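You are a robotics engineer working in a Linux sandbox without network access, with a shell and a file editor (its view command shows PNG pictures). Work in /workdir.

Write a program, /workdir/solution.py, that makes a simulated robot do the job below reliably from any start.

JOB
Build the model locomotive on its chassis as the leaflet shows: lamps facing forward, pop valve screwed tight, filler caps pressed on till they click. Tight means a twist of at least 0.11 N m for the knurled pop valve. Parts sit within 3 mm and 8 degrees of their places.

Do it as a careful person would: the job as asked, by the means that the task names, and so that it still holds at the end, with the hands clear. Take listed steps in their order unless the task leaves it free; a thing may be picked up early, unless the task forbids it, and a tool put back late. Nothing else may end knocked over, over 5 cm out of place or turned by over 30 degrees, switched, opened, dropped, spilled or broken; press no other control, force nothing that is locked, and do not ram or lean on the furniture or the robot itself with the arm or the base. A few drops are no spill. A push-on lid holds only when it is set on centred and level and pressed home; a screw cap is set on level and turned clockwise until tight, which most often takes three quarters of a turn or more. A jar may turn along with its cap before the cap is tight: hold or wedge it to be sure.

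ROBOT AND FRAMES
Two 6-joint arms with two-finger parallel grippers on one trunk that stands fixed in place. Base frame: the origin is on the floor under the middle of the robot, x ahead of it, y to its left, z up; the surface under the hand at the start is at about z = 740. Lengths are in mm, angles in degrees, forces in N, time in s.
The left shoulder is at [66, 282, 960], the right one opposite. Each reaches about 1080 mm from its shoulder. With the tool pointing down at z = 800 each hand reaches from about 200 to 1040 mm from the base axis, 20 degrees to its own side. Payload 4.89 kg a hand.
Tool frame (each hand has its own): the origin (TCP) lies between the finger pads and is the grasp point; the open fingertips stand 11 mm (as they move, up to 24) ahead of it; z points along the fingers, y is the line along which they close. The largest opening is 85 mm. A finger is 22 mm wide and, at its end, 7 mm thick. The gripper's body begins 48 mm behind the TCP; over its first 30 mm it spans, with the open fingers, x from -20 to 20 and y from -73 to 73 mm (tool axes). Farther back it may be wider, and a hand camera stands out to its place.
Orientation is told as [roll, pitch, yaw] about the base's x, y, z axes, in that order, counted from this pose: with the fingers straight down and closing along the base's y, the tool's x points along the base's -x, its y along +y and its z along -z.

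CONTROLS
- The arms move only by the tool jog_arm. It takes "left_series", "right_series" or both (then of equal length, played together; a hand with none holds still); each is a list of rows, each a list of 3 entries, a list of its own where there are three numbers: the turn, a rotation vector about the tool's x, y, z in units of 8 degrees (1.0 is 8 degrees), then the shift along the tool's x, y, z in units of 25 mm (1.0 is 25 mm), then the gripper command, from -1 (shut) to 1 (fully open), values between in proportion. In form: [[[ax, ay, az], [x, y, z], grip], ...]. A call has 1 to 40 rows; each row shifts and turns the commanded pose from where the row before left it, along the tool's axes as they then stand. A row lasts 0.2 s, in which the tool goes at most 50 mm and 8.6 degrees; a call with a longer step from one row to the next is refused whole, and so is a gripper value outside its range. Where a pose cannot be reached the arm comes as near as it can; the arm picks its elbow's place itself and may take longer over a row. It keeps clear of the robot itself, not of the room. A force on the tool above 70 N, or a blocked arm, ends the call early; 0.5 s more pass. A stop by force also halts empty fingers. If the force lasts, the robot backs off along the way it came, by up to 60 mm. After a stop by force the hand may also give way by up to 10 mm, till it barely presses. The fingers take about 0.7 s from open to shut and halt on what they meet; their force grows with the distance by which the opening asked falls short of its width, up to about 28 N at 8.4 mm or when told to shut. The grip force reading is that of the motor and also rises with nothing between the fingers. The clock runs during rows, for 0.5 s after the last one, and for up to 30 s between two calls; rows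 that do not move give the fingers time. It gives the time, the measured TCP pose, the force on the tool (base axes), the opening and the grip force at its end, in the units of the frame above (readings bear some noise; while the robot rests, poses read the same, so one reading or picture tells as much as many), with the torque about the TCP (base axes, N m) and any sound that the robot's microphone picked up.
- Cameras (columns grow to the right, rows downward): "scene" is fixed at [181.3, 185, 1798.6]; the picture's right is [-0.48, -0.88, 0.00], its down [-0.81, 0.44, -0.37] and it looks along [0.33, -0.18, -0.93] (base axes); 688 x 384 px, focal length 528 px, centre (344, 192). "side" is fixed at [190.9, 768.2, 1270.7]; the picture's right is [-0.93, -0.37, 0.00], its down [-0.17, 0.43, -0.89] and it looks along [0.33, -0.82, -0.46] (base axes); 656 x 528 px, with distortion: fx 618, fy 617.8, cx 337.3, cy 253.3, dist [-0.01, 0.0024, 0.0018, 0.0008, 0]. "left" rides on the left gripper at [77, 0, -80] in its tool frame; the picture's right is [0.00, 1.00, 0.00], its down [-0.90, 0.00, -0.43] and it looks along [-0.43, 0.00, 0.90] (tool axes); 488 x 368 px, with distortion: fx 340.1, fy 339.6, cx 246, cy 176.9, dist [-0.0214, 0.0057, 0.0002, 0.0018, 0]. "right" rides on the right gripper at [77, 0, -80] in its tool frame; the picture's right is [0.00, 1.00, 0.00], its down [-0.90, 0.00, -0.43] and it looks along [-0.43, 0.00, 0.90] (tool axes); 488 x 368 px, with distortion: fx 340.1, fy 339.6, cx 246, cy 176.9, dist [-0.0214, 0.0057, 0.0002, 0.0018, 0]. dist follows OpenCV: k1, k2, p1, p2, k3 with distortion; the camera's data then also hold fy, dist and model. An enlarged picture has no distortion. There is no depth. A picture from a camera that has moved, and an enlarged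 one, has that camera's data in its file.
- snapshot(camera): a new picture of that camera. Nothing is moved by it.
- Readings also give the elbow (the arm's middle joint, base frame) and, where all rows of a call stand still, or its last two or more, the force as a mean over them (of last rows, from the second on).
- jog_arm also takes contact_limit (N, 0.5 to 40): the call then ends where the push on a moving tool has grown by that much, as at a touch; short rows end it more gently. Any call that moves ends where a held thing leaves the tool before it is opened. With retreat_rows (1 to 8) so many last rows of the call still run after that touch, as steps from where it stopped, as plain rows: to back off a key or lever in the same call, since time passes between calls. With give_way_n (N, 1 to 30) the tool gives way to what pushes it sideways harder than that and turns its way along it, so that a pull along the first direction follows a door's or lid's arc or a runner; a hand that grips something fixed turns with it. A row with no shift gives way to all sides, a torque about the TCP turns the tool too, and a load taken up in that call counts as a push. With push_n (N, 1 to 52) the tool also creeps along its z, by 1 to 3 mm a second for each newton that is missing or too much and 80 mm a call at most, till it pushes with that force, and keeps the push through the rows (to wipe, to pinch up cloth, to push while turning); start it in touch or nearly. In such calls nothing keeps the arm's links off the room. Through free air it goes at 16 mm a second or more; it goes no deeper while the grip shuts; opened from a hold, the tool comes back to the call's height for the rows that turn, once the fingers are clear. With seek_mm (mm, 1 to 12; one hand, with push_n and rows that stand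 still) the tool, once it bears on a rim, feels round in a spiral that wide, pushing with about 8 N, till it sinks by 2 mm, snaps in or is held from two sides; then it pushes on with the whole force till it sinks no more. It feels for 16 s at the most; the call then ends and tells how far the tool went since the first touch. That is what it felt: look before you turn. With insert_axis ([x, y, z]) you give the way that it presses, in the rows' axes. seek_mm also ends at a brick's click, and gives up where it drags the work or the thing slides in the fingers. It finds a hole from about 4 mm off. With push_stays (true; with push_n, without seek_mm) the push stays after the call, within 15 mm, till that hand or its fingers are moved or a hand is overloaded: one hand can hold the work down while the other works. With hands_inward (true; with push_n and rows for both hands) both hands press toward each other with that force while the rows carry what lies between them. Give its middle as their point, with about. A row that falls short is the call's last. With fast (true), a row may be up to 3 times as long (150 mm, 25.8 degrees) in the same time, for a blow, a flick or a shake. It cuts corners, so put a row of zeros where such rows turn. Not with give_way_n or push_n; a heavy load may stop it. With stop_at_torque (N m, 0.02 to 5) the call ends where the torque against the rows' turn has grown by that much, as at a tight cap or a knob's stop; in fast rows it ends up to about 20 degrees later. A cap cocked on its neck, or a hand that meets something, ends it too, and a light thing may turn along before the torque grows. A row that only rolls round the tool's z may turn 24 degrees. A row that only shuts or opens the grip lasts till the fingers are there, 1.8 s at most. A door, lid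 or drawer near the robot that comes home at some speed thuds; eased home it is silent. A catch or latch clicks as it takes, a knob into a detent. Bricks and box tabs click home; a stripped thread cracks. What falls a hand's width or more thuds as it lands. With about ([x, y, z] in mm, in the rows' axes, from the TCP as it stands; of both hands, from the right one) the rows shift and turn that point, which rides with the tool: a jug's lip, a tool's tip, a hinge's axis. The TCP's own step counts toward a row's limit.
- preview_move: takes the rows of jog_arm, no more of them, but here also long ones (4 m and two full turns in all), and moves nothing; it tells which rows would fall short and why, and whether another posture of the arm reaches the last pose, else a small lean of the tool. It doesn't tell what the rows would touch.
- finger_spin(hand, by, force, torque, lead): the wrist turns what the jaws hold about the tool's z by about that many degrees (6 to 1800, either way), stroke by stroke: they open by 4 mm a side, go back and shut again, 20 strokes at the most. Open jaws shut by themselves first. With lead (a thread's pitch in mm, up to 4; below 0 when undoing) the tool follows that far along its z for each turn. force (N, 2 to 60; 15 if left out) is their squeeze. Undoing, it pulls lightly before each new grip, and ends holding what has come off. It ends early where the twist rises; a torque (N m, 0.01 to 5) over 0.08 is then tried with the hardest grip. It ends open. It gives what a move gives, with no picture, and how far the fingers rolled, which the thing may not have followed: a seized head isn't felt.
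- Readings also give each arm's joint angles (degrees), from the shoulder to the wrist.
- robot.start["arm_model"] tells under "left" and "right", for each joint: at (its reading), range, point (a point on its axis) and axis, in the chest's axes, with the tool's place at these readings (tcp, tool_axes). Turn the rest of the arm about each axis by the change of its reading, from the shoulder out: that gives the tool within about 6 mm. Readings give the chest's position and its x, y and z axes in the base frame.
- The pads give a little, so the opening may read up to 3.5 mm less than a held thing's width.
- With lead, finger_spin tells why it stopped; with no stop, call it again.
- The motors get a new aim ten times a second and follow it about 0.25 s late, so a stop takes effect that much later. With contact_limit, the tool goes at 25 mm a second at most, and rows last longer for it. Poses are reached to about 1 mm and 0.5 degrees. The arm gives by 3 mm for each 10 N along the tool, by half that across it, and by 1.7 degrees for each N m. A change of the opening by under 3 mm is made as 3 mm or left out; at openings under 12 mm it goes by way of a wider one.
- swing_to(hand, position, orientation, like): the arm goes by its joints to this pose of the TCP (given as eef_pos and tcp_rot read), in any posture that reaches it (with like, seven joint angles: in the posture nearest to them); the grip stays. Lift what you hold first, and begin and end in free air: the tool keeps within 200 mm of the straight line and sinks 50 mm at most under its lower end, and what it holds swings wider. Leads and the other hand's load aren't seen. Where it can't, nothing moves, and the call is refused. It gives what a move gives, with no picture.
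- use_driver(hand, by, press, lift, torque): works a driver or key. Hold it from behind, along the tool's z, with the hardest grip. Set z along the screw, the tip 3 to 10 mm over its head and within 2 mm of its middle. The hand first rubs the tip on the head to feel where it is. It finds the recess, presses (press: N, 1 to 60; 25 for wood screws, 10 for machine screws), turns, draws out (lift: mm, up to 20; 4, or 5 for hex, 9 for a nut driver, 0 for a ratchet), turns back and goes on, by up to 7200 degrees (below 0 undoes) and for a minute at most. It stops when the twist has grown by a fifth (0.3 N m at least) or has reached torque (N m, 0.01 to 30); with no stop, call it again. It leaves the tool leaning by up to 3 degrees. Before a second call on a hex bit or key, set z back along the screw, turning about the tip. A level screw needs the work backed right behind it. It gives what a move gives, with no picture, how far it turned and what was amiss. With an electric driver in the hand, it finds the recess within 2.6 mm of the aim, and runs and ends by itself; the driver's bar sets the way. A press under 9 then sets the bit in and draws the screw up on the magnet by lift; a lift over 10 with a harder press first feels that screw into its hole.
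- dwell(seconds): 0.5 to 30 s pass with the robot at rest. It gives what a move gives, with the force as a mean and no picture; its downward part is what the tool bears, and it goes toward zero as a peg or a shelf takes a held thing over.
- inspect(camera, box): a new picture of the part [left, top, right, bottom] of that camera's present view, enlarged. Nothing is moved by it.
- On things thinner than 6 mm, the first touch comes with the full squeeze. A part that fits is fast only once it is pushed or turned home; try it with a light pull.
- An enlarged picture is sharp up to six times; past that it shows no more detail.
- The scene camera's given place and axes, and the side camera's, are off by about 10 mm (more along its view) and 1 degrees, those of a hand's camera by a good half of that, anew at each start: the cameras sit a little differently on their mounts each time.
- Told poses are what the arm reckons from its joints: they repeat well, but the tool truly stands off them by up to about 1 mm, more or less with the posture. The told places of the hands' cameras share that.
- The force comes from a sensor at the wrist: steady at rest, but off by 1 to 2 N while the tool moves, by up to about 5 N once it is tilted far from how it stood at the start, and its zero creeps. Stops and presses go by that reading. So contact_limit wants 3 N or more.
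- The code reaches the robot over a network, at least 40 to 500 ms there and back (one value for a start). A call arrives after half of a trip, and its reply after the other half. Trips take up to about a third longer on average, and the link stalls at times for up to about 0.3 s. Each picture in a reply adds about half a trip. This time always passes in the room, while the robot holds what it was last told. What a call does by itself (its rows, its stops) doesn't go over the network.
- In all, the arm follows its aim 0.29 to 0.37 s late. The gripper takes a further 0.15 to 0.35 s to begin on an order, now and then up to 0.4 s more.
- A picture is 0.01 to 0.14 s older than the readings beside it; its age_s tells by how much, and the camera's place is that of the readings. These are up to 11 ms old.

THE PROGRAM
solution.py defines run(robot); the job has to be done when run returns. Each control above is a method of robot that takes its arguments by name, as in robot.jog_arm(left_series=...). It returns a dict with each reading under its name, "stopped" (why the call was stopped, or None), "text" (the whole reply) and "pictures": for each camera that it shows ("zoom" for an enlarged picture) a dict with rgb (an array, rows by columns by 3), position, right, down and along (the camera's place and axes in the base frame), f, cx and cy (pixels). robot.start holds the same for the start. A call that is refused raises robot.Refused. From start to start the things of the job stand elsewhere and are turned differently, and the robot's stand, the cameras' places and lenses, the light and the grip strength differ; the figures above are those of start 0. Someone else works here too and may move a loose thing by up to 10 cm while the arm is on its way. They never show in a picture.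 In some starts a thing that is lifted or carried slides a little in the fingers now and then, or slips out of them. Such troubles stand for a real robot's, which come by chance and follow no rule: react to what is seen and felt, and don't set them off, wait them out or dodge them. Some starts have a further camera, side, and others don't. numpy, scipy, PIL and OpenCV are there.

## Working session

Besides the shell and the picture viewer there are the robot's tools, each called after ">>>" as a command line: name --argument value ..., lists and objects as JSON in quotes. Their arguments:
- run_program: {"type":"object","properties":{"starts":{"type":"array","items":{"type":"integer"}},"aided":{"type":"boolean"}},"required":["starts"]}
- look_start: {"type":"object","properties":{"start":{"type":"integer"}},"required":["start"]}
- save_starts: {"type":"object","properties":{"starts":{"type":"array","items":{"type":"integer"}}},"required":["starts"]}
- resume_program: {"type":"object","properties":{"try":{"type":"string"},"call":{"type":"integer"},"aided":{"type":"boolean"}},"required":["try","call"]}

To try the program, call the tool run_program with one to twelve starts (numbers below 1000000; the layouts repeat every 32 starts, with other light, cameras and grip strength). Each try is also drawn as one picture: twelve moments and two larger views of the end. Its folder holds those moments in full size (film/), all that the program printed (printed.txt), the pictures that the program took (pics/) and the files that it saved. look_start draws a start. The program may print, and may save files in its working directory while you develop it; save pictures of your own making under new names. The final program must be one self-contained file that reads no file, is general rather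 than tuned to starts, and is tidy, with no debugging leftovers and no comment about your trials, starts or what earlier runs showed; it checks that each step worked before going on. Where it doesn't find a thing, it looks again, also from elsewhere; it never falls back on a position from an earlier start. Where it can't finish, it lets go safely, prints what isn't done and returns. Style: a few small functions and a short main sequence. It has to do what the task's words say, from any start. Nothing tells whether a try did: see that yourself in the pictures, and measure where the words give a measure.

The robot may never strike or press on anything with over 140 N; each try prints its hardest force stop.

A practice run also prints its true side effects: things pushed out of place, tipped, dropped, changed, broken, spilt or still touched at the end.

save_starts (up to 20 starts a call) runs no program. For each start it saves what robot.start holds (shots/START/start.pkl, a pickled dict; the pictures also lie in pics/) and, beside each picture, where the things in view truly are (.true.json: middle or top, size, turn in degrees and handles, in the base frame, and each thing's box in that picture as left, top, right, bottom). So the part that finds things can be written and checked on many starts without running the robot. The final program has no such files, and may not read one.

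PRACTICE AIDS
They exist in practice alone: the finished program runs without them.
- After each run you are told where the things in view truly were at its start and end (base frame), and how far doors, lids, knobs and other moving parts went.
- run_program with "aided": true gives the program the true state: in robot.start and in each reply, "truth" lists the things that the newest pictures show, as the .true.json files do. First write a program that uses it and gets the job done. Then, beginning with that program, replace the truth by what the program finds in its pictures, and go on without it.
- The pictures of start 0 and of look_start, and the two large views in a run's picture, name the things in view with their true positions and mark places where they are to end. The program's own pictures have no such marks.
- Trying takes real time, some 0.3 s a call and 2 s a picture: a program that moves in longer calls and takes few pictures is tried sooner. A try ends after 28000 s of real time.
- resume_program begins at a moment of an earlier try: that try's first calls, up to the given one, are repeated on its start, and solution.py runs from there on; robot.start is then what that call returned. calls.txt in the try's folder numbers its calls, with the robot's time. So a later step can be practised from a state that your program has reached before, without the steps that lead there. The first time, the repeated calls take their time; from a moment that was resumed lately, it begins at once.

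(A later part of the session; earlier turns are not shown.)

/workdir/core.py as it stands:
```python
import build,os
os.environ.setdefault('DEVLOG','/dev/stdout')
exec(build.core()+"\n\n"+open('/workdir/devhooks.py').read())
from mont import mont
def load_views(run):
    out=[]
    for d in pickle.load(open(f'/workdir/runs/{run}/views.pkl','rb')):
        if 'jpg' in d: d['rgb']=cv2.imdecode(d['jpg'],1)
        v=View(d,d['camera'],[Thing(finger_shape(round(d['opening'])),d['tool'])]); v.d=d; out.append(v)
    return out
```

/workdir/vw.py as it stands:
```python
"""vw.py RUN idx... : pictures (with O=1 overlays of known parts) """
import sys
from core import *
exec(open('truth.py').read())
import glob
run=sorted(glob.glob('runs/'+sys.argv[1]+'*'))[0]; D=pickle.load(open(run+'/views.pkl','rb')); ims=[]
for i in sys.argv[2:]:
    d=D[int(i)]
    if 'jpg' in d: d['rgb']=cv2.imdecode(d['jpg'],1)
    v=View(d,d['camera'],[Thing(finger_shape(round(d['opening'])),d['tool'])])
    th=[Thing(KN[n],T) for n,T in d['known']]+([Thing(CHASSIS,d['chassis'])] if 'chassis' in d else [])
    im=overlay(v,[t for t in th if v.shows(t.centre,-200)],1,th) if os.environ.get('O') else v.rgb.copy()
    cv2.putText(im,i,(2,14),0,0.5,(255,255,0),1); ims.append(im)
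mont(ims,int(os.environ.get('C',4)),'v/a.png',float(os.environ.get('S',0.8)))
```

```bash
cd /workdir; ./L 023_start38 | grep -vE "survey" | awk '/===== buffer/{f=1} f' | cut -c1-190 | head -48
```

```text
916#617 ===== buffer
920#623 examined buffer right 154 0.77 0.48 0.0 [0.1 0.1 -0. 1.6 0.7 163.8]
924#623 as it lies None
931#623 rough 1.57
931#623 plan right cost 5.17 w 36.11 grip [-19.11 0.64 5.21] leans [(0.0), (0.0)]
936#628 last look 155 0.65 64 [0. -0.03 0.06] [-0.29 0.24 -0.01]
937#631 gripped buffer opening 34.4 of 36.11 miss [0.64 -0.59 -2.33 -0.23 0.1 0.06] F [0.7 -1. 7.6]
939#632 SETBACK the buffer has left the fingers 
940#633 < jog_arm {} {'heard': 'thud'} | heard: thud
941#634 < jog_arm {} {'heard': 'thud'} | heard: thud
941#634 ===== buffer
948#641 chassis anew 156 [0.83 0.83 0.83] [0.13 -0.23 0. 0. -0. 0.59] [0.37 -0.08 -0. -0. 0. 0.16]
1000#703 leaflet [4. 121. -79. -32.6 -0. -0. ]
1031#709 examined buffer left 199 0.71 0.61 0.0 [0.5 1. -0.2 -0.5 -0. -0. ]
1034#709 as it lies 2.98
1034#709 plan left cost 2.98 w 13.8 grip [-22.89 0. 6.13] leans [(15.0), (3.0)]
1038#714 last look 200 0.65 144 [0. -0. -0.11] [-0.1 -0.38 -0.01]
1039#717 gripped buffer opening 14.0 of 13.8 miss [-0.86 1.35 -0.31 0.38 0.02 0.15] F [-0.6 0.2 0.2]
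1041#719 weight buffer 0.09 [-0.4 0.2 -0.7]
1048#723 in hand 201 0.4 0.42 [-0.05 -0. -0.14] [-0.01 3.09 0.06]
1052#727 ===== buffer
1060#734 examined buffer left 203 0.31 0.23 0.0 [14.7 -31.4 45.3 28.1 28.5 -60.8]
1064#737 examined buffer left 204 0.38 0.17 0.0 [24.7 -38.8 47.1 27.2 23.1 -111.9]
1078#755 examined buffer left 214 0.46 0.67 0.0 [-17.8 9.5 -8.3 -88. -53.7 20.2]
1082#758 examined buffer left 215 0.43 0.25 0.0 [-2.1 2.8 -0.3 -1.8 7.6 21.4]
1099#776 examined buffer left 225 0.67 0.72 0.0 [0.6 1.1 0.9 0.2 -2.1 10. ]
1100#776 plan right cost 2.59 w 21.8 grip [-16.08 0. 21.68] leans [(1.0), (21.0)]
1111#784 last look 226 0.62 142 [0.01 -0.01 -0.13] [-0.5 -0.01 -0.02]
1112#787 gripped buffer opening 21.6 of 21.8 miss [-0.03 0.51 -0.11 -0.4 0.38 0.31] F [0.7 -0.3 1.3]
1113#789 weight buffer 0.09 [0.5 -0.1 0.5]
1119#793 in hand 227 0.68 0.68 [0.29 -0.03 0.25] [0.02 -0.11 -0.08]
1120#794 chassis 228 0.71 287 [0.37 0.09 -0. ] [0.29 0.24 -0. 0. 0. 0.18]
1123#796 touch [0. 0.1 0.53 0.18 -0.11 -0.2 ] F [1. -1.7 0.2] op 21.6
1125#798 ===== buffer
1130#805 chassis anew 229 [0.84 0.83 0.84] [-0.2 0.04 -0. 0. 0. -0.07] [0.09 0.28 -0. 0. 0. 0.11]
1138#811 examined buffer right 232 0.71 -0.01 0.0 [0.1 0.1 0.9 -1.5 1.4 -0. ]
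1138#811 in place? buffer [0.13 0.18 1.07] 2.04
1138#811 in place? buffer [0.13 0.18 1.07] 2.04
1138#811 ===== buffer
1142#817 examined buffer right 234 0.34 0.14 0.0 [12.1 -29.2 -47.4 -106.4 15.3 28.4]
1148#821 examined buffer right 235 0.3 0.31 0.0 [11.6 -26.6 -48.7 -93.7 -42.4 -17.4]
1164#839 examined buffer right 245 0.43 0.22 0.0 [-11.4 -3.9 -21.1 -13.4 -9.7 -3.3]
1166#842 examined buffer right 246 0.3 -0.07 0.0 [-4.6 56. 9.1 112.2 -0.3 65.5]
1214#904 leaflet [6. 121. -79. -32.6 -0. -0. ]
1241#910 examined buffer left 288 0.52 -0.0 0.0 [35. 7.2 -14.2 66.9 61.3 76.6]
1245#913 examined buffer left 289 0.6 0.1 0.0 [-29.6 -22.8 57.7 -6. 115.8 -129.7]
1248#916 examined buffer left 290 0.47 0.17 0.0 [-84.8 65.1 -31.1 49. -65.2 -32.6]
1251#919 examined buffer left 291 0.49 -0.59 0.0 [0.5 5.7 3.1 -7.6 0.1 6.8]
```

```bash
cd /workdir; for r in 023_start38 019_start6; do ./L $r | grep -E "shut in|survey.*buffer" | head -12 | cut -c1-150; done; echo; grep -c " rough " runs/01[89]*/log.txt runs/02[23]*/log.txt | grep -v ":0"; for r in 018_start3 019_start6 023_start37 ; do ./L $r | grep -A4 " rough " | grep -E "rough|gripped|SETB" | head -12| cut -c1-150; done; ./L 023_start37 | grep -B6 -A8 "did not close" | cut -c1-170;  ./L 023_start45 | grep -B22 -A3 "would not go" | cut -c1-170
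```

```text
170#90 survey 0.66 buffer 0.67 0.57 [-32. -105. -63. 109. 14. 134.]
172#90 survey 0.66 buffer 0.71 0.43 [159. -157. -65. -56. -63. -67.]
279#90 shut in? buffer 1.93 2.77
283#90 shut in? buffer None None
957#653 survey 0.66 buffer 0.32 0.16 [113. -21. 43. 94. -24. 98.]
958#653 survey 0.55 buffer 0.33 0.16 [112. -21. 43. 98. -24. 98.]
959#653 survey 0 buffer 0.33 0.13 [117. -21. 46. 82. 29. 16.]
960#653 survey 0 buffer 0.22 -0.02 [114. -141. -42. 11. 13. 69.]
960#653 survey 0 buffer 0.06 0.09 [306. 107. -60. -58. -58. -123.]
961#653 survey 0 buffer 0.52 0.04 [359. 41. -77. -62. -57. -75.]
961#653 survey 0 buffer 0.48 -0.32 [-114. -65. 5. 98. -16. 106.]
1002#703 survey 0.66 buffer 0.78 0.68 [-32. -105. -64. -16. 77. -16.]
256#90 survey 0.66 buffer 0.28 0.47 [374. 50. -66. -3. 7. -49.]
373#90 survey 0.55 buffer 0.7 0.59 [-31. -104. -64. -53. 61. -62.]
376#90 survey 0.55 buffer 0.67 0.33 [158. -157. -64. -79. -3. 12.]
546#141 survey 0.66 buffer 0.72 0.61 [-31. -105. -64. -112. -7. -137.]
549#141 survey 0.66 buffer 0.67 0.37 [158. -157. -64. -65. 61. 85.]
629#141 shut in? buffer 2.17 3.35
1696#959 survey 0.66 buffer 0.77 0.88 [-62. -158. -55. 1. 1. -108.]

runs/018_start13/log.txt:1
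runs/018_start3/log.txt:3
runs/019_start6/log.txt:2
runs/019_start9/log.txt:1
runs/022_start15/log.txt:1
runs/023_start38/log.txt:2
runs/023_start42/log.txt:1
2124#1087 rough 2.71
2134#1095 gripped buffer opening 21.3 of 30.87 miss [0.07 -0. -0.08 0.26 -0.08 -0.21] F [0.2 -0.8 -0.2]
2586#1336 rough 2.17
2599#1344 gripped buffer opening 21.3 of 28.85 miss [-0.42 -0.23 -0.29 0.19 -0.22 0.21] F [0. -1. -1.1]
2668#1379 rough 2.5
2682#1388 gripped buffer opening 13.7 of 21.78 miss [0.61 -0.05 -0.47 0.19 0.03 -0.09] F [0.5 -0.5 -0.1]
2481#1664 rough 3.42
2488#1672 gripped lamp opening 22.1 of 22.03 miss [0.71 0.45 0.16 0.16 -0.18 -0.03] F [-0.4 -0.5 0.9]
2714#1911 rough 7.91
2721#1919 gripped lamp opening 20.0 of 25.28 miss [-0.05 0.03 -0.58 0.07 0.2 0.35] F [-1.9 -0.3 -0.4]
335#158 in place? side tank [0.43 -0.26 -0.32] 0.46
335#158 ===== filler cap
341#164 examined filler cap left 59 0.8 0.97 0.0 [0.1 -0.1 -0.5 0.2 1.2 -86.3]
352#164 plan left cost 2.43 w 16.0 grip [-2.06 0. 28.74] leans [(5.0), (5.0)]
358#169 last look 60 0.0 0 [0. -0. -0.] [0. 0. 0.]
359#172 gripped filler cap opening 0.0 of 16.0 miss [0.75 -0.37 -0.32 0.08 0.24 0.31] F [0.1 -0.1 0.6]
359#172 SETBACK the fingers did not close on the filler cap 
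361#174 ===== filler cap
366#181 chassis anew 61 [0.85 0.85 0.85] [0.51 -0.12 0. 0. 0. -0.16] [0.49 0.19 0. -0. 0. -0.21]
370#187 examined filler cap left 64 0.0 -1.0 0.0 [0. -0. 0. 0. -0. -0.]
380#199 survey 0.66 filler cap 0.87 0.89 [-206. 62. -71. -1. -0. -90.]
386#205 examined filler cap left 74 0.71 0.96 0.0 [0.9 -0. -0.5 3.2 -4. -89.9]
397#205 plan left cost 2.43 w 16.0 grip [-2.06 0. 28.74] leans [(4.0), (5.0)]
402#210 last look 75 0.73 79 [-0.06 -0.02 -0. ] [0.37 -0. 0. ]
403#213 gripped filler cap opening 16.0 of 16.0 miss [0.01 -0.28 0.25 0.27 0.03 -0.13] F [0.3 0.4 1. ]
303#135 last look 53 0.93 162 [-0.04 0. -0. ] [0.07 0.22 0.02]
305#138 gripped side tank opening 23.9 of 23.6 miss [-0.52 -0.64 0.44 0.22 -0.44 -0.09] F [2.5 0. 0.8]
307#140 weight side tank 1.68 [2.6 0.4 -1.1]
315#145 in hand 54 0.93 0.93 [0.01 -0.05 0.03] [-0.28 -0.44 0.13]
318#149 ===== side tank
327#157 examined side tank right 56 0.79 0.9 0.0 [-0.4 0.4 -0.8 0.5 -0.4 -179.8]
327#157 plan right cost 2.76 w 23.6 grip [-17.41 0. 32.31] leans [(45.0), (45.0)]
333#165 last look 57 0.69 198 [-0.3 -0.09 0.06] [-0.54 0.93 0. ]
335#168 gripped side tank opening 23.9 of 23.6 miss [-0.29 -0.43 -0.55 -0.3 0.19 0.06] F [-0.7 1.4 0.3]
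337#170 weight side tank 1.68 [-0.6 1.4 -0.7]
344#174 in hand 58 0.42 0.44 [-0.32 0.07 -0.22] [0.53 -0.29 0.62]
345#175 chassis 59 0.73 102 [-0.21 0.21 0. ] [-0.06 -0.37 -0. -0. -0. 0.07]
347#177 touch [-0.04 -0.54 7.46 -0.48 -0.24 -0.02] F [-1.2 1.3 0.6] op 23.9
349#178 push [0.05 -0.5 7.46 0.09 -0.23 0.04] F [-2.8 1.4 7.1]
366#179 < jog_arm {'push_n': 12, 'insert_axis': [0.70, -0.00, 0.70], 'seek_mm': 4} {'the right tool went since the first touch': [-0.3, 1.4, -0.4]} | the right tool went 
366#179 seek [1.04 -0.45 6.9 -0.27 -0.04 -0.11] F [-4. -1.7 9.9]
371#184 in hand 60 0.47 0.47 [-0.01 0.04 0.01] [0.28 -0.09 0.42]
372#185 chassis 61 0.75 103 [0.22 -0.04 -0. ] [-0.02 -0.15 -0. -0. -0. 0.06]
374#187 touch [0.07 -0.1 7.33 -0.27 -0.11 -0.08] F [-1.9 1.5 1.6] op 23.9
376#188 push [0.07 -0.13 7.33 -0.34 -0.11 -0.05] F [-2.4 1.5 5.5]
391#189 < jog_arm {'push_n': 12, 'insert_axis': [0.70, 0.00, 0.71], 'seek_mm': 4} {'the right tool went since the first touch': [-0.5, 0.7, -0.4]} | the right tool went s
391#189 seek [0.61 0.04 7. -0.34 -0.01 -0.45] F [-3.2 -0.3 7.2]
393#190 SETBACK the side tank would not go on 
400#195 in hand 62 0.51 0.51 [-0.03 0. 0.08] [-0.09 0.85 -0.01]
404#199 ===== side tank
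410#206 chassis anew 63 [0.89 0.89 0.89] [-0.18 0.19 0. 0. 0. -0.04] [-0.2 0.04 0. -0. -0. 0.02]
```

```bash
cd /workdir; export OMP_NUM_THREADS=1 OPENBLAS_NUM_THREADS=1 DEVLOG=/tmp/x.log; ./L 023_start45 | grep -B16 -A30 "#149 =====" | grep -vE "in place|weight|<" | awk 'NR<12 || NR>26' | cut -c1-150; S=1 C=3 O=1 python3 vw.py 023_start45 55 56 57 58 59 60
```

```text
282#112 in hand 47 0.81 0.81 [-0.14 -0.01 -0.1 ] [-0.09 0.05 -0.06]
282#113 chassis 48 0.69 47 [-0.16 -0.05 -0. ] [0.12 -0.16 -0. -0. 0. 0.1 ]
284#115 touch [-0.27 -0.56 -0.17 -0.29 0.25 -0. ] F [0.5 -0.8 0.7] op 23.9
286#117 ===== side tank
291#124 examined side tank left 50 0.89 0.96 0.0 [-0.1 -0.3 0. 0.4 0.2 -0.1]
291#124 ===== side tank
299#130 examined side tank left 52 0.91 0.9 0.0 [-0.8 0.4 29.3 0.8 179.3 1. ]
300#130 setting down side tank 5.91 [1. 0. 0. 47.8] 3.53
300#130 plan left cost 3.53 w 23.6 grip [9.85 0. -2.16] leans [(30.0), (60.0)]
303#135 last look 53 0.93 162 [-0.04 0. -0. ] [0.07 0.22 0.02]
305#138 gripped side tank opening 23.9 of 23.6 miss [-0.52 -0.64 0.44 0.22 -0.44 -0.09] F [2.5 0. 0.8]
391#189 seek [0.61 0.04 7. -0.34 -0.01 -0.45] F [-3.2 -0.3 7.2]
393#190 SETBACK the side tank would not go on 
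400#195 in hand 62 0.51 0.51 [-0.03 0. 0.08] [-0.09 0.85 -0.01]
404#199 ===== side tank
410#206 chassis anew 63 [0.89 0.89 0.89] [-0.18 0.19 0. 0. 0. -0.04] [-0.2 0.04 0. -0. -0. 0.02]
415#212 examined side tank right 66 0.06 -0.99 0.0 [-0.2 -1.7 -1.9 -1.7 -0.8 0.8]
420#218 examined side tank right 68 0.87 0.99 0.0 [-0.5 -0.2 30.5 -179.4 -1.6 0.3]
420#218 setting down side tank 5.91 [1. 0. 0. 47.8] 2.55
420#218 plan right cost 2.55 w 23.6 grip [17.41 0. -2.51] leans [(45.0), (45.0)]
424#223 last look 69 0.97 162 [-0. 0.06 -0.04] [-0.05 0.94 -0.06]
426#226 gripped side tank opening 23.9 of 23.6 miss [-0.26 0.05 0.34 0.23 0.03 -0.07] F [-0.9 -1.8 1.1]
433#232 in hand 70 0.77 0.77 [0.12 0.06 0.23] [0.7 -0.26 0.64]
436#236 ===== side tank
```

View /workdir/v/a.png

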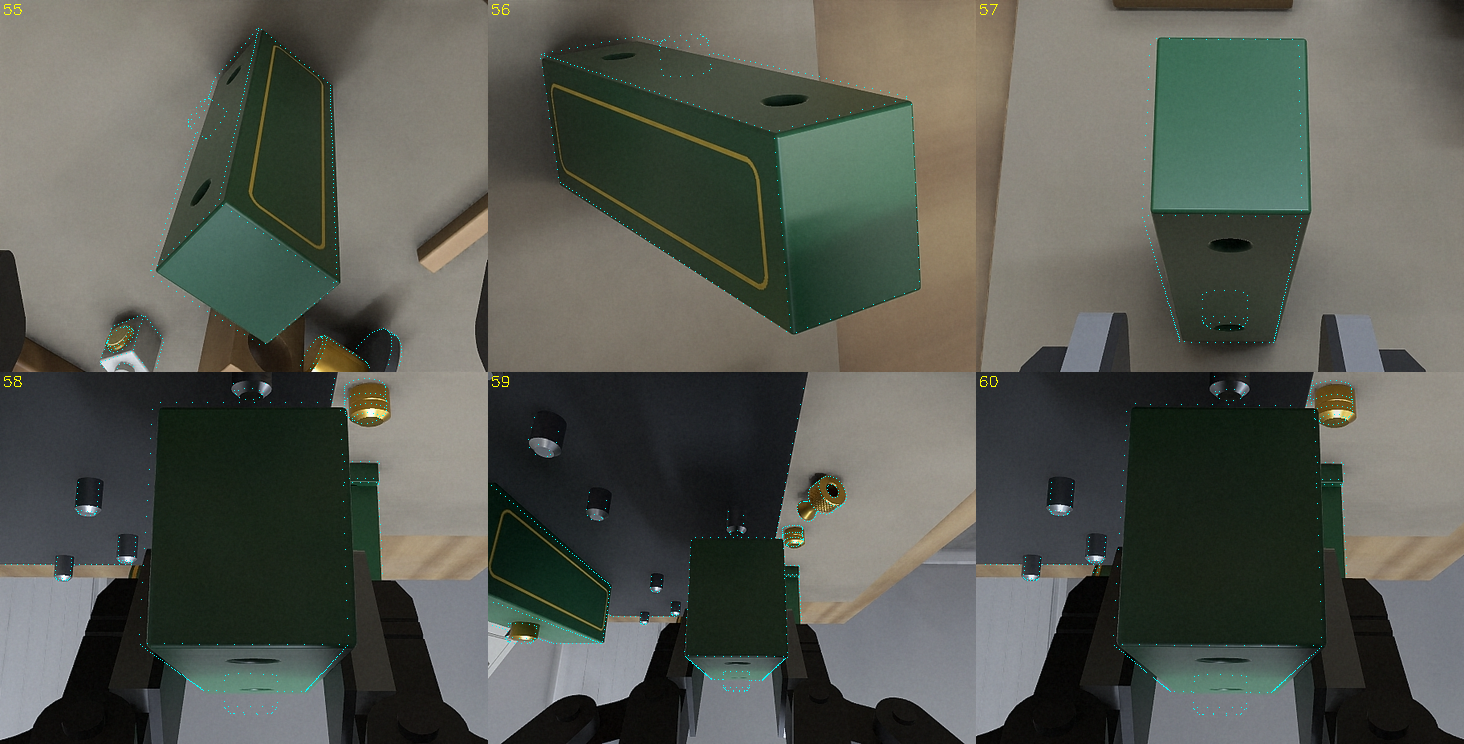

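```bash
cd /workdir; wc -l src/*.py; cat src/00_head.py src/10_geometry.py src/20_things.py
```

```text
    10 src/00_head.py
   216 src/10_geometry.py
   112 src/20_things.py
    94 src/25_kit.py
   126 src/30_vision.py
   202 src/35_colours.py
    89 src/40_kinematics.py
   111 src/50_hand.py
   211 src/60_moving.py
   126 src/70_looking.py
   193 src/72_finding.py
   259 src/80_gripping.py
   159 src/85_handling.py
   252 src/90_building.py
  2160 total
from dataclasses import dataclass, replace
from functools import lru_cache
from itertools import islice

import cv2
import numpy as np
from numpy.linalg import inv as inverse
from scipy.optimize import least_squares
from scipy.spatial import ConvexHull, cKDTree
from scipy.spatial.transform import Rotation
# ---------------------------------------------------------------- poses

X, Y, Z = np.eye(3)
DOWN = np.diag([-1.0, 1.0, -1.0])       # tool axes with the fingers straight down


def unit(v):
    v = np.asarray(v, float)
    return v / np.maximum(np.linalg.norm(v, axis=-1, keepdims=True), 1e-12)


def turn(axis, degrees):
    return cv2.Rodrigues(unit(axis) * np.radians(degrees))[0]


def turn_vector(rotation):
    """Rotation vector in degrees."""
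    return Rotation.from_matrix(rotation[:3, :3]).as_rotvec(degrees=True)


def pose(position=(0, 0, 0), rotation=np.eye(3)):
    T = np.eye(4)
    T[:3, :3], T[:3, 3] = rotation, position
    return T


def poses(positions, rotations):
    T = np.tile(np.eye(4), (len(rotations), 1, 1))
    T[:, :3, :3], T[:, :3, 3] = rotations, positions
    return T


def apply(T, points):
    return np.asarray(points, float) @ T[:3, :3].T + T[:3, 3]


def shifted(T, offset):
    return pose(T[:3, 3] + offset, T[:3, :3])


def advanced(T, way):
    """T moved along its own z."""
    return shifted(T, way * T[:3, 2])


def nudged(T, step, pivot):
    """T shifted by step[:3] (mm) and turned by step[3:] (degrees) about a point."""
    R = cv2.Rodrigues(np.radians(step[3:6]))[0]
    return pose(pivot + step[:3] - R @ pivot, R) @ T


def angle_between(a, b):
    return np.degrees(np.arccos(np.clip(np.sum(unit(a) * unit(b), -1), -1, 1)))


def aligning(a, b):
    """The least rotation that takes direction a to direction b."""
    axis = np.cross(a, b)
    if np.linalg.norm(axis) < 1e-9:
        axis = np.cross(a, X if abs(unit(a)[0]) < 0.9 else Y)
    return turn(axis, angle_between(a, b))


def spaced(low, high, step, least=1):
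    """Middles of equal intervals of about the given length."""
    count = max(least, int(abs(high - low) / step + 0.37))
    return low + (np.arange(count) + 0.5) * (high - low) / count


def grid(*values):
    return np.stack(np.meshgrid(*values, indexing="ij"), -1).reshape(-1, len(values))


# ---------------------------------------------------------------- shapes

@dataclass
class Piece:
    """A convex solid, or a mere marking if it has no planes."""
    edges: np.ndarray                   # point, tangent
    planes: np.ndarray = None           # normal, offset
    skin: np.ndarray = None             # point, normal
    colour: int = 0
    cone: np.ndarray = None             # both ends of the axis, both radii


def line(a, b, step=2.0):
    a, b = np.array(a, float), np.array(b, float)
    points = a + np.outer(spaced(0, 1, step / np.linalg.norm(b - a), 2), b - a)
    return np.hstack([points, np.tile(unit(b - a), (len(points), 1))])


def spokes(axis, count):
    angles = (np.arange(count) + 0.5) * 2 * np.pi / count
    u = np.roll(axis, 1)
    return np.outer(np.cos(angles), u) + np.outer(np.sin(angles), np.cross(axis, u))


def ring(centre, axis, radius):
    out = spokes(axis, max(10, int(radius * 3.1)))
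    return [Piece(np.hstack([centre + radius * out, np.cross(axis, out)]))]


def box(colour, *spans):
    low, high = np.array(spans, float).T
    edges, skin = [], [np.c_[grid(*spans), unit(grid(*[(-1, 1)] * 3))]]
    step = max(2.5, (high - low).max() / 60)
    for k in range(3):
        for a in grid(*[spans[i] if i != k else [low[k]] for i in range(3)]):
            edges.append(line(a, a + (high - low) * np.eye(3)[k]))
        for side, sign in ((low, -1), (high, 1)):
            face = grid(*[spaced(*spans[i], step) if i != k else [side[k]] for i in range(3)])
            skin.append(np.hstack([face, np.tile(sign * np.eye(3)[k], (len(face), 1))]))
    planes = np.vstack([np.c_[np.eye(3), high], np.c_[-np.eye(3), -low]])
    return [Piece(np.vstack(edges), planes, np.vstack(skin), colour)]


def turned(colour, origin, axis, *profile, smooth=False):
    """A solid of revolution; the profile lists (way along the axis, radius)."""
    pieces = []
    for (s0, r0), (s1, r1) in zip(profile, profile[1:]):
        if s0 == s1:
            continue
        a, b = origin + s0 * axis, origin + s1 * axis
        slope = (r0 - r1) / (s1 - s0)
        out = spokes(axis, 16)
        normals = unit(out + slope * axis)
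        planes = np.vstack([np.c_[normals, np.sum(normals * (a + 0.98 * r0 * out), 1)],
                            np.r_[axis, axis @ b], np.r_[-axis, -axis @ a]])
        skin = []
        for t in spaced(0, 1, 2.5 / np.hypot(s1 - s0, r1 - r0)):
            r = r0 + t * (r1 - r0)
            out = spokes(axis, max(6, int(r * 2.51)))
            skin.append(np.c_[a + t * (b - a) + r * out, unit(out + slope * axis)])
        for end, radius, sign in ((a, r0, -1), (b, r1, 1)):
            for r in spaced(0, radius, 2.5):
                out = spokes(axis, max(3, int(r * 2.51)))
                skin.append(np.c_[end + r * out, np.tile(sign * axis, (len(out), 1))])
        rims = [ring(a, axis, r0)[0].edges, ring(b, axis, r1)[0].edges]
        edges = np.zeros((0, 6)) if smooth else np.vstack(rims)
        pieces.append(Piece(edges, planes, np.vstack(skin), colour, np.r_[a, b, r0, r1]))
    return pieces


class Shape:
    """A rigid thing put together from pieces, in its own frame."""

    def __init__(self, pieces):
        solids = [p for p in pieces if p.planes is not None]
        self.planes = np.vstack([p.planes for p in solids])
        self.first_plane = np.cumsum([0] + [len(p.planes) for p in solids])[:-1]
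        self.colours = np.array([p.colour for p in solids])
        self.cones = [p.cone for p in solids if p.cone is not None]
        edges = np.vstack([p.edges for p in pieces])
        edges = edges[np.sort(np.unique(edges.round(5), axis=0, return_index=True)[1])]
        self.edges = edges[self.distance(edges[:, :3]) > -0.1]
        skin = np.vstack([np.c_[p.skin, np.full(len(p.skin), p.colour)] for p in solids])
        self.skin = skin[self.distance(skin[:, :3] + 0.3 * skin[:, 3:6]) > 0]
        self.cloud = np.vstack([self.skin[:, :3], self.edges[:, :3]])
        self.centre, self.half = (self.cloud.min(0) + self.cloud.max(0)) / 2, np.ptp(self.cloud, axis=0) / 2
        self.radius = np.linalg.norm(self.cloud - self.centre, axis=1).max()
        self.hull = self.cloud[ConvexHull(self.cloud).vertices]

    def distance(self, points):
        """Distance from the surface, never too large; negative inside."""
        return np.min([(planes[:, :3] @ points.T - planes[:, 3:]).max(0)
                       for planes in np.split(self.planes, self.first_plane[1:])], axis=0)

    def depths(self, eye, rays):
        """How far each ray runs from the eye before it enters each of the solids."""
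        rate = rays @ self.planes[:, :3].T
        rate[np.abs(rate) < 1e-9] = 1e-9
        reach = (self.planes[:, 3] - 0.03 - self.planes[:, :3] @ eye) / rate
        enter = np.maximum.reduceat(np.where(rate < 0, reach, 0), self.first_plane, axis=1)
        leave = np.minimum.reduceat(np.where(rate > 0, reach, 1e9), self.first_plane, axis=1)
        return np.where(enter < leave, enter, np.inf)

    def outline(self, eye):
        """Points and tangents of all edges, the rounded contours among them, as seen from the eye."""
        found = [self.edges]
        for cone in self.cones:
            a, b, (r0, r1) = cone[:3], cone[3:6], cone[6:]
            length = np.linalg.norm(b - a)
            axis = (b - a) / length
            along = (eye - a) @ axis
            across = eye - a - along * axis
            cos = (r0 + (r1 - r0) * along / length) / max(np.linalg.norm(across), 1e-6)
            if abs(cos) < 1:
                u = unit(across)
                for sign in (-1, 1):
                    out = cos * u + sign * np.sqrt(1 - cos ** 2) * np.cross(axis, u)
                    found.append(line(a + r0 * out, b + r1 * out, 1.5))
        return np.vstack(found)


@dataclass(eq=False)
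class Thing:
    shape: Shape
    pose: np.ndarray

    @property
    def centre(self):
        return apply(self.pose, self.shape.centre)

    def distance(self, points):
        return self.shape.distance(apply(inverse(self.pose), points))

    def hits(self, eye, rays):
        """The depth at which each ray meets the thing, and the colour there."""
        depths, colours = np.full(len(rays), np.inf), np.zeros(len(rays), int)
        offset = self.centre - eye
        near = np.flatnonzero(offset @ offset - np.maximum(rays @ offset, 0) ** 2 < self.shape.radius ** 2)
        for first in range(0, len(near), 800):
            batch = near[first:first + 800]
            each = self.shape.depths(apply(inverse(self.pose), eye), rays[batch] @ self.pose[:3, :3])
            depths[batch], colours[batch] = each.min(1), self.shape.colours[each.argmin(1)]
        return depths, colours
# ---------------------------------------------------------------- the kit
# The locomotive's frame: origin on the deck between the side tanks, x forward, z up.

GREEN, RED, BRASS, COPPER, WHITE, BLACK, SLATE, STEEL, WOOD, MAT, MOTLEY = range(11)
O = np.zeros(3)
MAT_TOP, TABLE_TOP = -72.0, -81.0
MAT_SPANS = (-358, 358), (-191, 98)
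TABLE_SPANS = (-548, 548), (-229, 314)


def at(x=0.0, y=0.0, z=0.0):
    return np.array([x, y, z], float)


def stub(colour, origin, foot, top, radius):
    return turned(colour, origin, Z, (foot, radius), (top - 1, radius), (top, radius - 1))


def chassis_pieces():
    pegs = [(91, 0), (71, 0), (42, 0), (-32, 0), (-83, 0)]
    pegs += [(x, side * y) for side in (-1, 1) for x, y in ((32, 39), (-32, 39), (-60, 36), (-111, 26))]
    pieces = box(BLACK, (-123.9, 102.1), (-52.9, 52.9), (-3.5, 0)) + box(RED, (102.1, 121.9), (-52.9, 52.9), (-25.7, 0))
    for x, y in pegs:
        pieces += turned(STEEL, at(x, y), Z, (0, 2.4), (7, 2.4), (8, 1.9), smooth=True) + ring(at(x, y, 8), Z, 1.9)
    for side in (-1, 1):
        pieces += box(STEEL, (108.3, 113.7), (side * 41 - 2.7, side * 41 + 2.7), (0, 8.8))
        pieces += ring(at(122, side * 32, -13.6), X, 4.1)
    return pieces


def tank_pieces():
    return box(GREEN, (-47.8, 47.8), (-11.8, 11.8), (0, 29.8)) + stub(BRASS, O, 29.8, 36, 4.5)


def boiler_pieces():
    ends = [-54.8, -51.5, -48.5, -6.5, -3.5, 48.5, 51.5, 54.8]
    pieces = box(BLACK, (-47.8, 47.8), (-12.4, 12.4), (0, 11.5))
    for k, (a, b) in enumerate(zip(ends, ends[1:])):
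        pieces += turned(BRASS if k % 2 else GREEN, at(z=34), X, (a, 23.9), (b, 23.9))
    return (pieces + turned(GREEN, at(22), Z, (50, 13.8), (58.8, 13.8)) + stub(COPPER, at(22), 58.8, 72, 6.9)
            + turned(BRASS, at(-27), Z, (52, 8.8), (58.9, 8.8)) + stub(BRASS, at(-27), 58.9, 68, 4))


def smokebox_pieces():
    return (turned(BLACK, at(z=34), X, (-19.8, 27), (-2, 27), (19.8, 27)) + ring(at(20, 0, 34), X, 10)
            + box(BLACK, (-17.9, 17.9), (-14.8, 14.8), (0, 8.8))
            + turned(BLACK, O, Z, (54, 11.7), (61.7, 11.7)) + stub(COPPER, O, 61.7, 74, 5.4))


def chimney_pieces():
    return (turned(BLACK, O, Z, (0, 12), (4.5, 9.1), (36, 8.5)) + turned(BLACK, O, Z, (45, 5.9), (46.1, 5.9))
            + turned(COPPER, O, Z, (36, 8.5), (41, 11.5), (46, 9.5)))


def dome_pieces():
    crown = [(17 + 14 * np.sin(a), 14 * np.cos(a)) for a in np.radians([0, 15, 30, 45, 60, 75, 88])]
    return turned(BRASS, O, Z, (0, 14), (14, 14)) + turned(BRASS, O, Z, (14, 14), *crown, smooth=True)


def valve_pieces():
    return (turned(BRASS, O, Z, (0, 9.9), (10.7, 9.9)) + ring(O, Z, 4.2) + ring(at(z=27.8), Z, 7.1)
            + turned(BRASS, O, Z, (10.7, 6.1), (14.6, 4.3), (22.2, 4.5), (27.8, 7.1), smooth=True))


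def door_pieces():
    return (turned(BRASS, O, Z, (-20, 8.5), (-19, 9.5), (0, 9.5)) + turned(SLATE, O, Z, (0, 23.9), (4.1, 23.9))
            + turned(SLATE, O, Z, (4.1, 23.9), (7.2, 15), (8.6, 6.5), smooth=True)
            + turned(STEEL, O, Z, (8.6, 6.5), (18.7, 6.5)))


def gas_pieces():
    return turned(RED, O, Z, (0, 11), (9, 11), (36, 11), (39, 9)) + turned(BRASS, O, Z, (39, 3.5), (45, 3.5))


def cab_pieces(depth, height, middle):
    pieces = (box(GREEN, (-depth, depth), (-48.9, 48.9), (0, height))
              + box(GREEN, (middle - 1.4, middle + 1.4), (-48.9, 48.9), (height, 84))
              + box(GREEN, (middle - 3.8, middle + 3.8), (-48.9, 48.9), (84, 89.8)) + stub(STEEL, at(middle), 89.8, 97, 2.5))
    for face, y, radius in grid([-1.5, 1.5], [-30.3, 30.3], [9.2, 11.1]):
        pieces += ring(at(middle + face, y, 66), X, radius)
    return pieces


def roof_pieces():
    pieces = box(SLATE, (-33.8, 33.8), (-52.2, 52.2), (0, 3.6)) + box(SLATE, (-10.8, 10.8), (-14.8, 14.8), (3.6, 15.9))
    for side in (-1, 1):
        pieces += ring(at(22 * side, 0, 3.7), Z, 3.7)
    return pieces


def buffer_pieces():
    return (turned(STEEL, O, Z, (-17.1, 3), (-16.1, 3.9), (0, 3.9)) + turned(RED, O, Z, (0, 6.9), (14, 6.9))
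            + turned(STEEL, O, Z, (14, 10.9), (16.6, 10.9)))


def lamp_pieces():
    return (box(WHITE, (-7.9, 7.9), (-7.9, 7.9), (0, 19.9)) + turned(WHITE, O, Z, (19.9, 3.8), (24, 3.8))
            + turned(BRASS, at(z=11), X, (7.9, 5.9), (9.4, 5.9), (10.1, 5.1)))


def cap_pieces():
    return turned(BRASS, O, Z, (0, 8), (6, 8), (10.5, 8), (13, 5.1)) + ring(O, Z, 4.8)


def surroundings():
    """What stands fixed round the chassis, in the locomotive's frame."""
    blocks = [(WOOD, (205.5, 227.5), (-66.5, -34.5), (MAT_TOP, -28)), (WOOD, (173, 193), (-177.5, -97.5), (MAT_TOP, -40)),
              (WOOD, (281.5, 333.5), (-141, -134), (MAT_TOP, -64)), (WOOD, (281.5, 333.5), (-87, -80), (MAT_TOP, -64)),
              (MOTLEY, (-141, 141), (-57, 57), (MAT_TOP, -58)), (MOTLEY, (-124, 102), (-52, 52), (-58, -3.5)),
              (MOTLEY, (-141, -124), (-53, 53), (-25, -0.5)), (MAT, *MAT_SPANS, (TABLE_TOP, MAT_TOP)),
              (WOOD, *TABLE_SPANS, (-120, TABLE_TOP)), (MOTLEY, (-1200, 1200), (316, 400), (-120, 900))]
    return [Thing(Shape(box(*block)), pose()) for block in blocks]
```

```bash
cd /workdir; cat src/25_kit.py
```

```text
class Kind(Shape):
    """A kind of part. It goes on along its own -z by `depth`, and looks the same `turns` times round that axis.

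    The last `proud` millimetres take pressing or screwing. A badge is the round mark that tells the part's front:
    points within it, points beside it, and weights that bring the difference of their tones to about 1."""

    def __init__(self, name, pieces, turns, depth, pinches, proud=0.0, badge=None):
        super().__init__(pieces)
        self.name, self.depth, self.pinches, self.proud, self.badge = name, depth, pinches, proud, badge
        self.twins = np.array([pose(O, turn(Z, 360 * k / turns)) for k in range(turns)])
        points = grid(*[spaced(middle - half, middle + half, half / 14) for middle, half in zip(self.centre, self.half)])
        inside = self.distance(points) < 0
        self.balance, self.weight = points[inside].mean(0), inside.mean() * np.prod(2 * self.half) * 2.5e-5
        self.rests = self.resting_poses()

    def resting_poses(self):
        """The ways that the part can lie on level ground, with its centre over the origin."""
        def heights(ups):
            return ((self.balance - self.hull) @ ups.T).max(0)

        ups, found = -ConvexHull(self.hull).equations[:, :3], []
        if len(self.twins) == ROUND:
            ups = np.c_[np.hypot(ups[:, 0], ups[:, 1]), 0 * ups[:, 1], ups[:, 2]]
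        for up in ups[np.argsort(heights(ups))]:
            if all(angle_between(self.twins[:, :3, :3] @ up, rest[2, :3]).min() > 25 for rest in found):
                R = aligning(up, Z)
                if heights(unit(Z + 0.2 * spokes(Z, 12)) @ R).min() > heights(up) - 0.06:
                    found.append(pose(-(R @ self.centre) * [1, 1, 0] - (self.hull @ up).min() * Z, R))
        return np.array(found)


def pinch(axis, *spans, frame=pose()):
    """A way to grip: the axis that the fingers close along and the spans of the faces that they meet, in some frame."""
    return axis, spans, frame


def across(radius, low, high):
    return pinch(Y, (0, 0), (-radius, radius), (low, high))


def endwise(radius, low, high):
    return pinch(Z, (-radius, radius), (-radius, radius), (low, high))


ROUND = 24
CHASSIS = Shape(chassis_pieces())
STAND = Shape([piece for y in (-36, 36) for piece in stub(WOOD, at(0, y), -2, 7, 2.4)])       # holds the cab front up
TANK = Kind("side tank", tank_pieces(), 2, 8,
            [pinch(Y, (-36, 36), (-11.8, 11.8), (0, 29.8)), pinch(Z, (8, 47), (-11.8, 11.8), (0, 29.8)),
             pinch(X, (-4.5, 4.5), (0, 0), (30, 35))])
CAP = Kind("filler cap", cap_pieces(), ROUND, 6, [across(8, 0, 10.5), endwise(4, 0, 13)], proud=2.0)
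BOILER = Kind("boiler", boiler_pieces(), 1, 8,
              [pinch(X, (-31, 28.9), (0, 0), (59, 67)), pinch(Z, (-16, 6), (0, 0), (0, 57.9)),
               *[pinch(Y, (-50, 50), (-23.9, 23.9), (0, 0), frame=pose(34 * Z, turn(X, roll)))
                 for roll in range(-60, 61, 20)]])
SMOKEBOX = Kind("smokebox", smokebox_pieces(), 1, 8,
                [pinch(Y, (-19.8, 19.8), (-27, 27), (34, 34)), pinch(X, (-19.8, 19.8), (-18, 18), (16, 54))],
                badge=(at(19.8, 0, 34) + 6 * spokes(X, 12), at(19.8, 0, 34) + 15 * spokes(X, 12), at(-1, -1, -1)))
CHIMNEY = Kind("chimney", chimney_pieces(), ROUND, 12, [across(8.8, 5, 36), across(11.5, 40, 42), endwise(7, 0, 46)])
DOME = Kind("dome", dome_pieces(), ROUND, 13, [across(14, 0, 17), endwise(2, 0, 31)])
VALVE = Kind("pop valve", valve_pieces(), ROUND, 9, [across(9.9, 0, 10.7), across(7.1, 26.3, 27.8), endwise(5, 0, 27.8)],
             proud=4.5)
DOOR = Kind("smokebox door", door_pieces(), ROUND, 20,
            [across(6.5, 8.6, 18.7), across(23.9, 0, 4.1), across(9.5, -19, 0), endwise(4.5, -20, 18.7)])
GAS = Kind("gas tank", gas_pieces(), ROUND, 8, [across(11, 0, 36), endwise(2.5, 0, 45)])
BUNKER = Kind("coal bunker", cab_pieces(10.7, 35, 7.2), 1, 8,
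              [pinch(X, (3.4, 11), (-45, 45), (84, 89.8)), pinch(X, (-10.7, 10.7), (-48, 48), (0, 35)),
               pinch(Z, (-10.7, 5.8), (-36, 36), (0, 35)), pinch(Y, (7.2, 7.2), (-2.5, 2.5), (90, 96))])
FRONT = Kind("cab front", cab_pieces(7.8, 9, 0), 2, 8,
             [pinch(X, (-3.8, 3.8), (-45, 45), (84, 89.8)), pinch(X, (-1.4, 1.4), (-48, 48), (12, 52)),
              pinch(Z, (1.4, 7.8), (-36, 36), (0, 9)), across(2.5, 90, 96)])
ROOF = Kind("cab roof", roof_pieces(), 2, 7,
            [pinch(X, (-10.8, 10.8), (-14.8, 14.8), (3.6, 16)), pinch(Y, (-10.8, 10.8), (-14.8, 14.8), (3.6, 16)),
             pinch(X, (-33.8, 33.8), (-50, 50), (0, 3.6))])
BUFFER = Kind("buffer", buffer_pieces(), ROUND, 17, [across(6.9, 0, 14), across(10.9, 14, 16.6), endwise(2, -17.1, 16.6)])
LAMP = Kind("lamp", lamp_pieces(), 1, 9,
            [pinch(Y, (-7.9, 7.9), (-7.9, 7.9), (0, 19.9)), pinch(X, (-7.9, 10), (-4.5, 4.5), (6, 16)), endwise(3, 0, 24),
             *[pinch(Y, (0, 0), (-3.8, 3.8), (19.9, 24), frame=pose(O, turn(Z, yaw))) for yaw in range(0, 180, 15)]],
            badge=(at(10.1, 0, 11) + 2.5 * spokes(X, 12), grid([7.9], (-6, 6), (2, 3, 4, 17, 18)), at(5, 0, -5)))


@dataclass(eq=False)
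class Step:
    """A part and its place in the locomotive's frame."""
    kind: Kind
    place: np.ndarray


def leaflet_steps():
    places = [(TANK, 0, 39, 0.6), (TANK, 0, -39, 0.6), (CAP, 0, 39, 30.6), (CAP, 0, -39, 30.6), (BOILER, 5, 0, 0.6),
              (SMOKEBOX, 81, 0, 0.6), (CHIMNEY, 81, 0, 62.4), (DOME, 27, 0, 59.7), (VALVE, -22, 0, 59.7),
              (DOOR, 101, 0, 34.3), (GAS, -83, 0, 0.6), (BUNKER, -111, 0, 0.6), (FRONT, -60, 0, 0.6), (ROOF, -82, 0, 90.6),
              (BUFFER, 122, 32, -13.8), (BUFFER, 122, -32, -13.8), (LAMP, 111, 41, 0.6), (LAMP, 111, -41, 0.6)]
    return [Step(kind, pose(position, turn(Y, 90 * (kind in (DOOR, BUFFER))))) for kind, *position in places]
```

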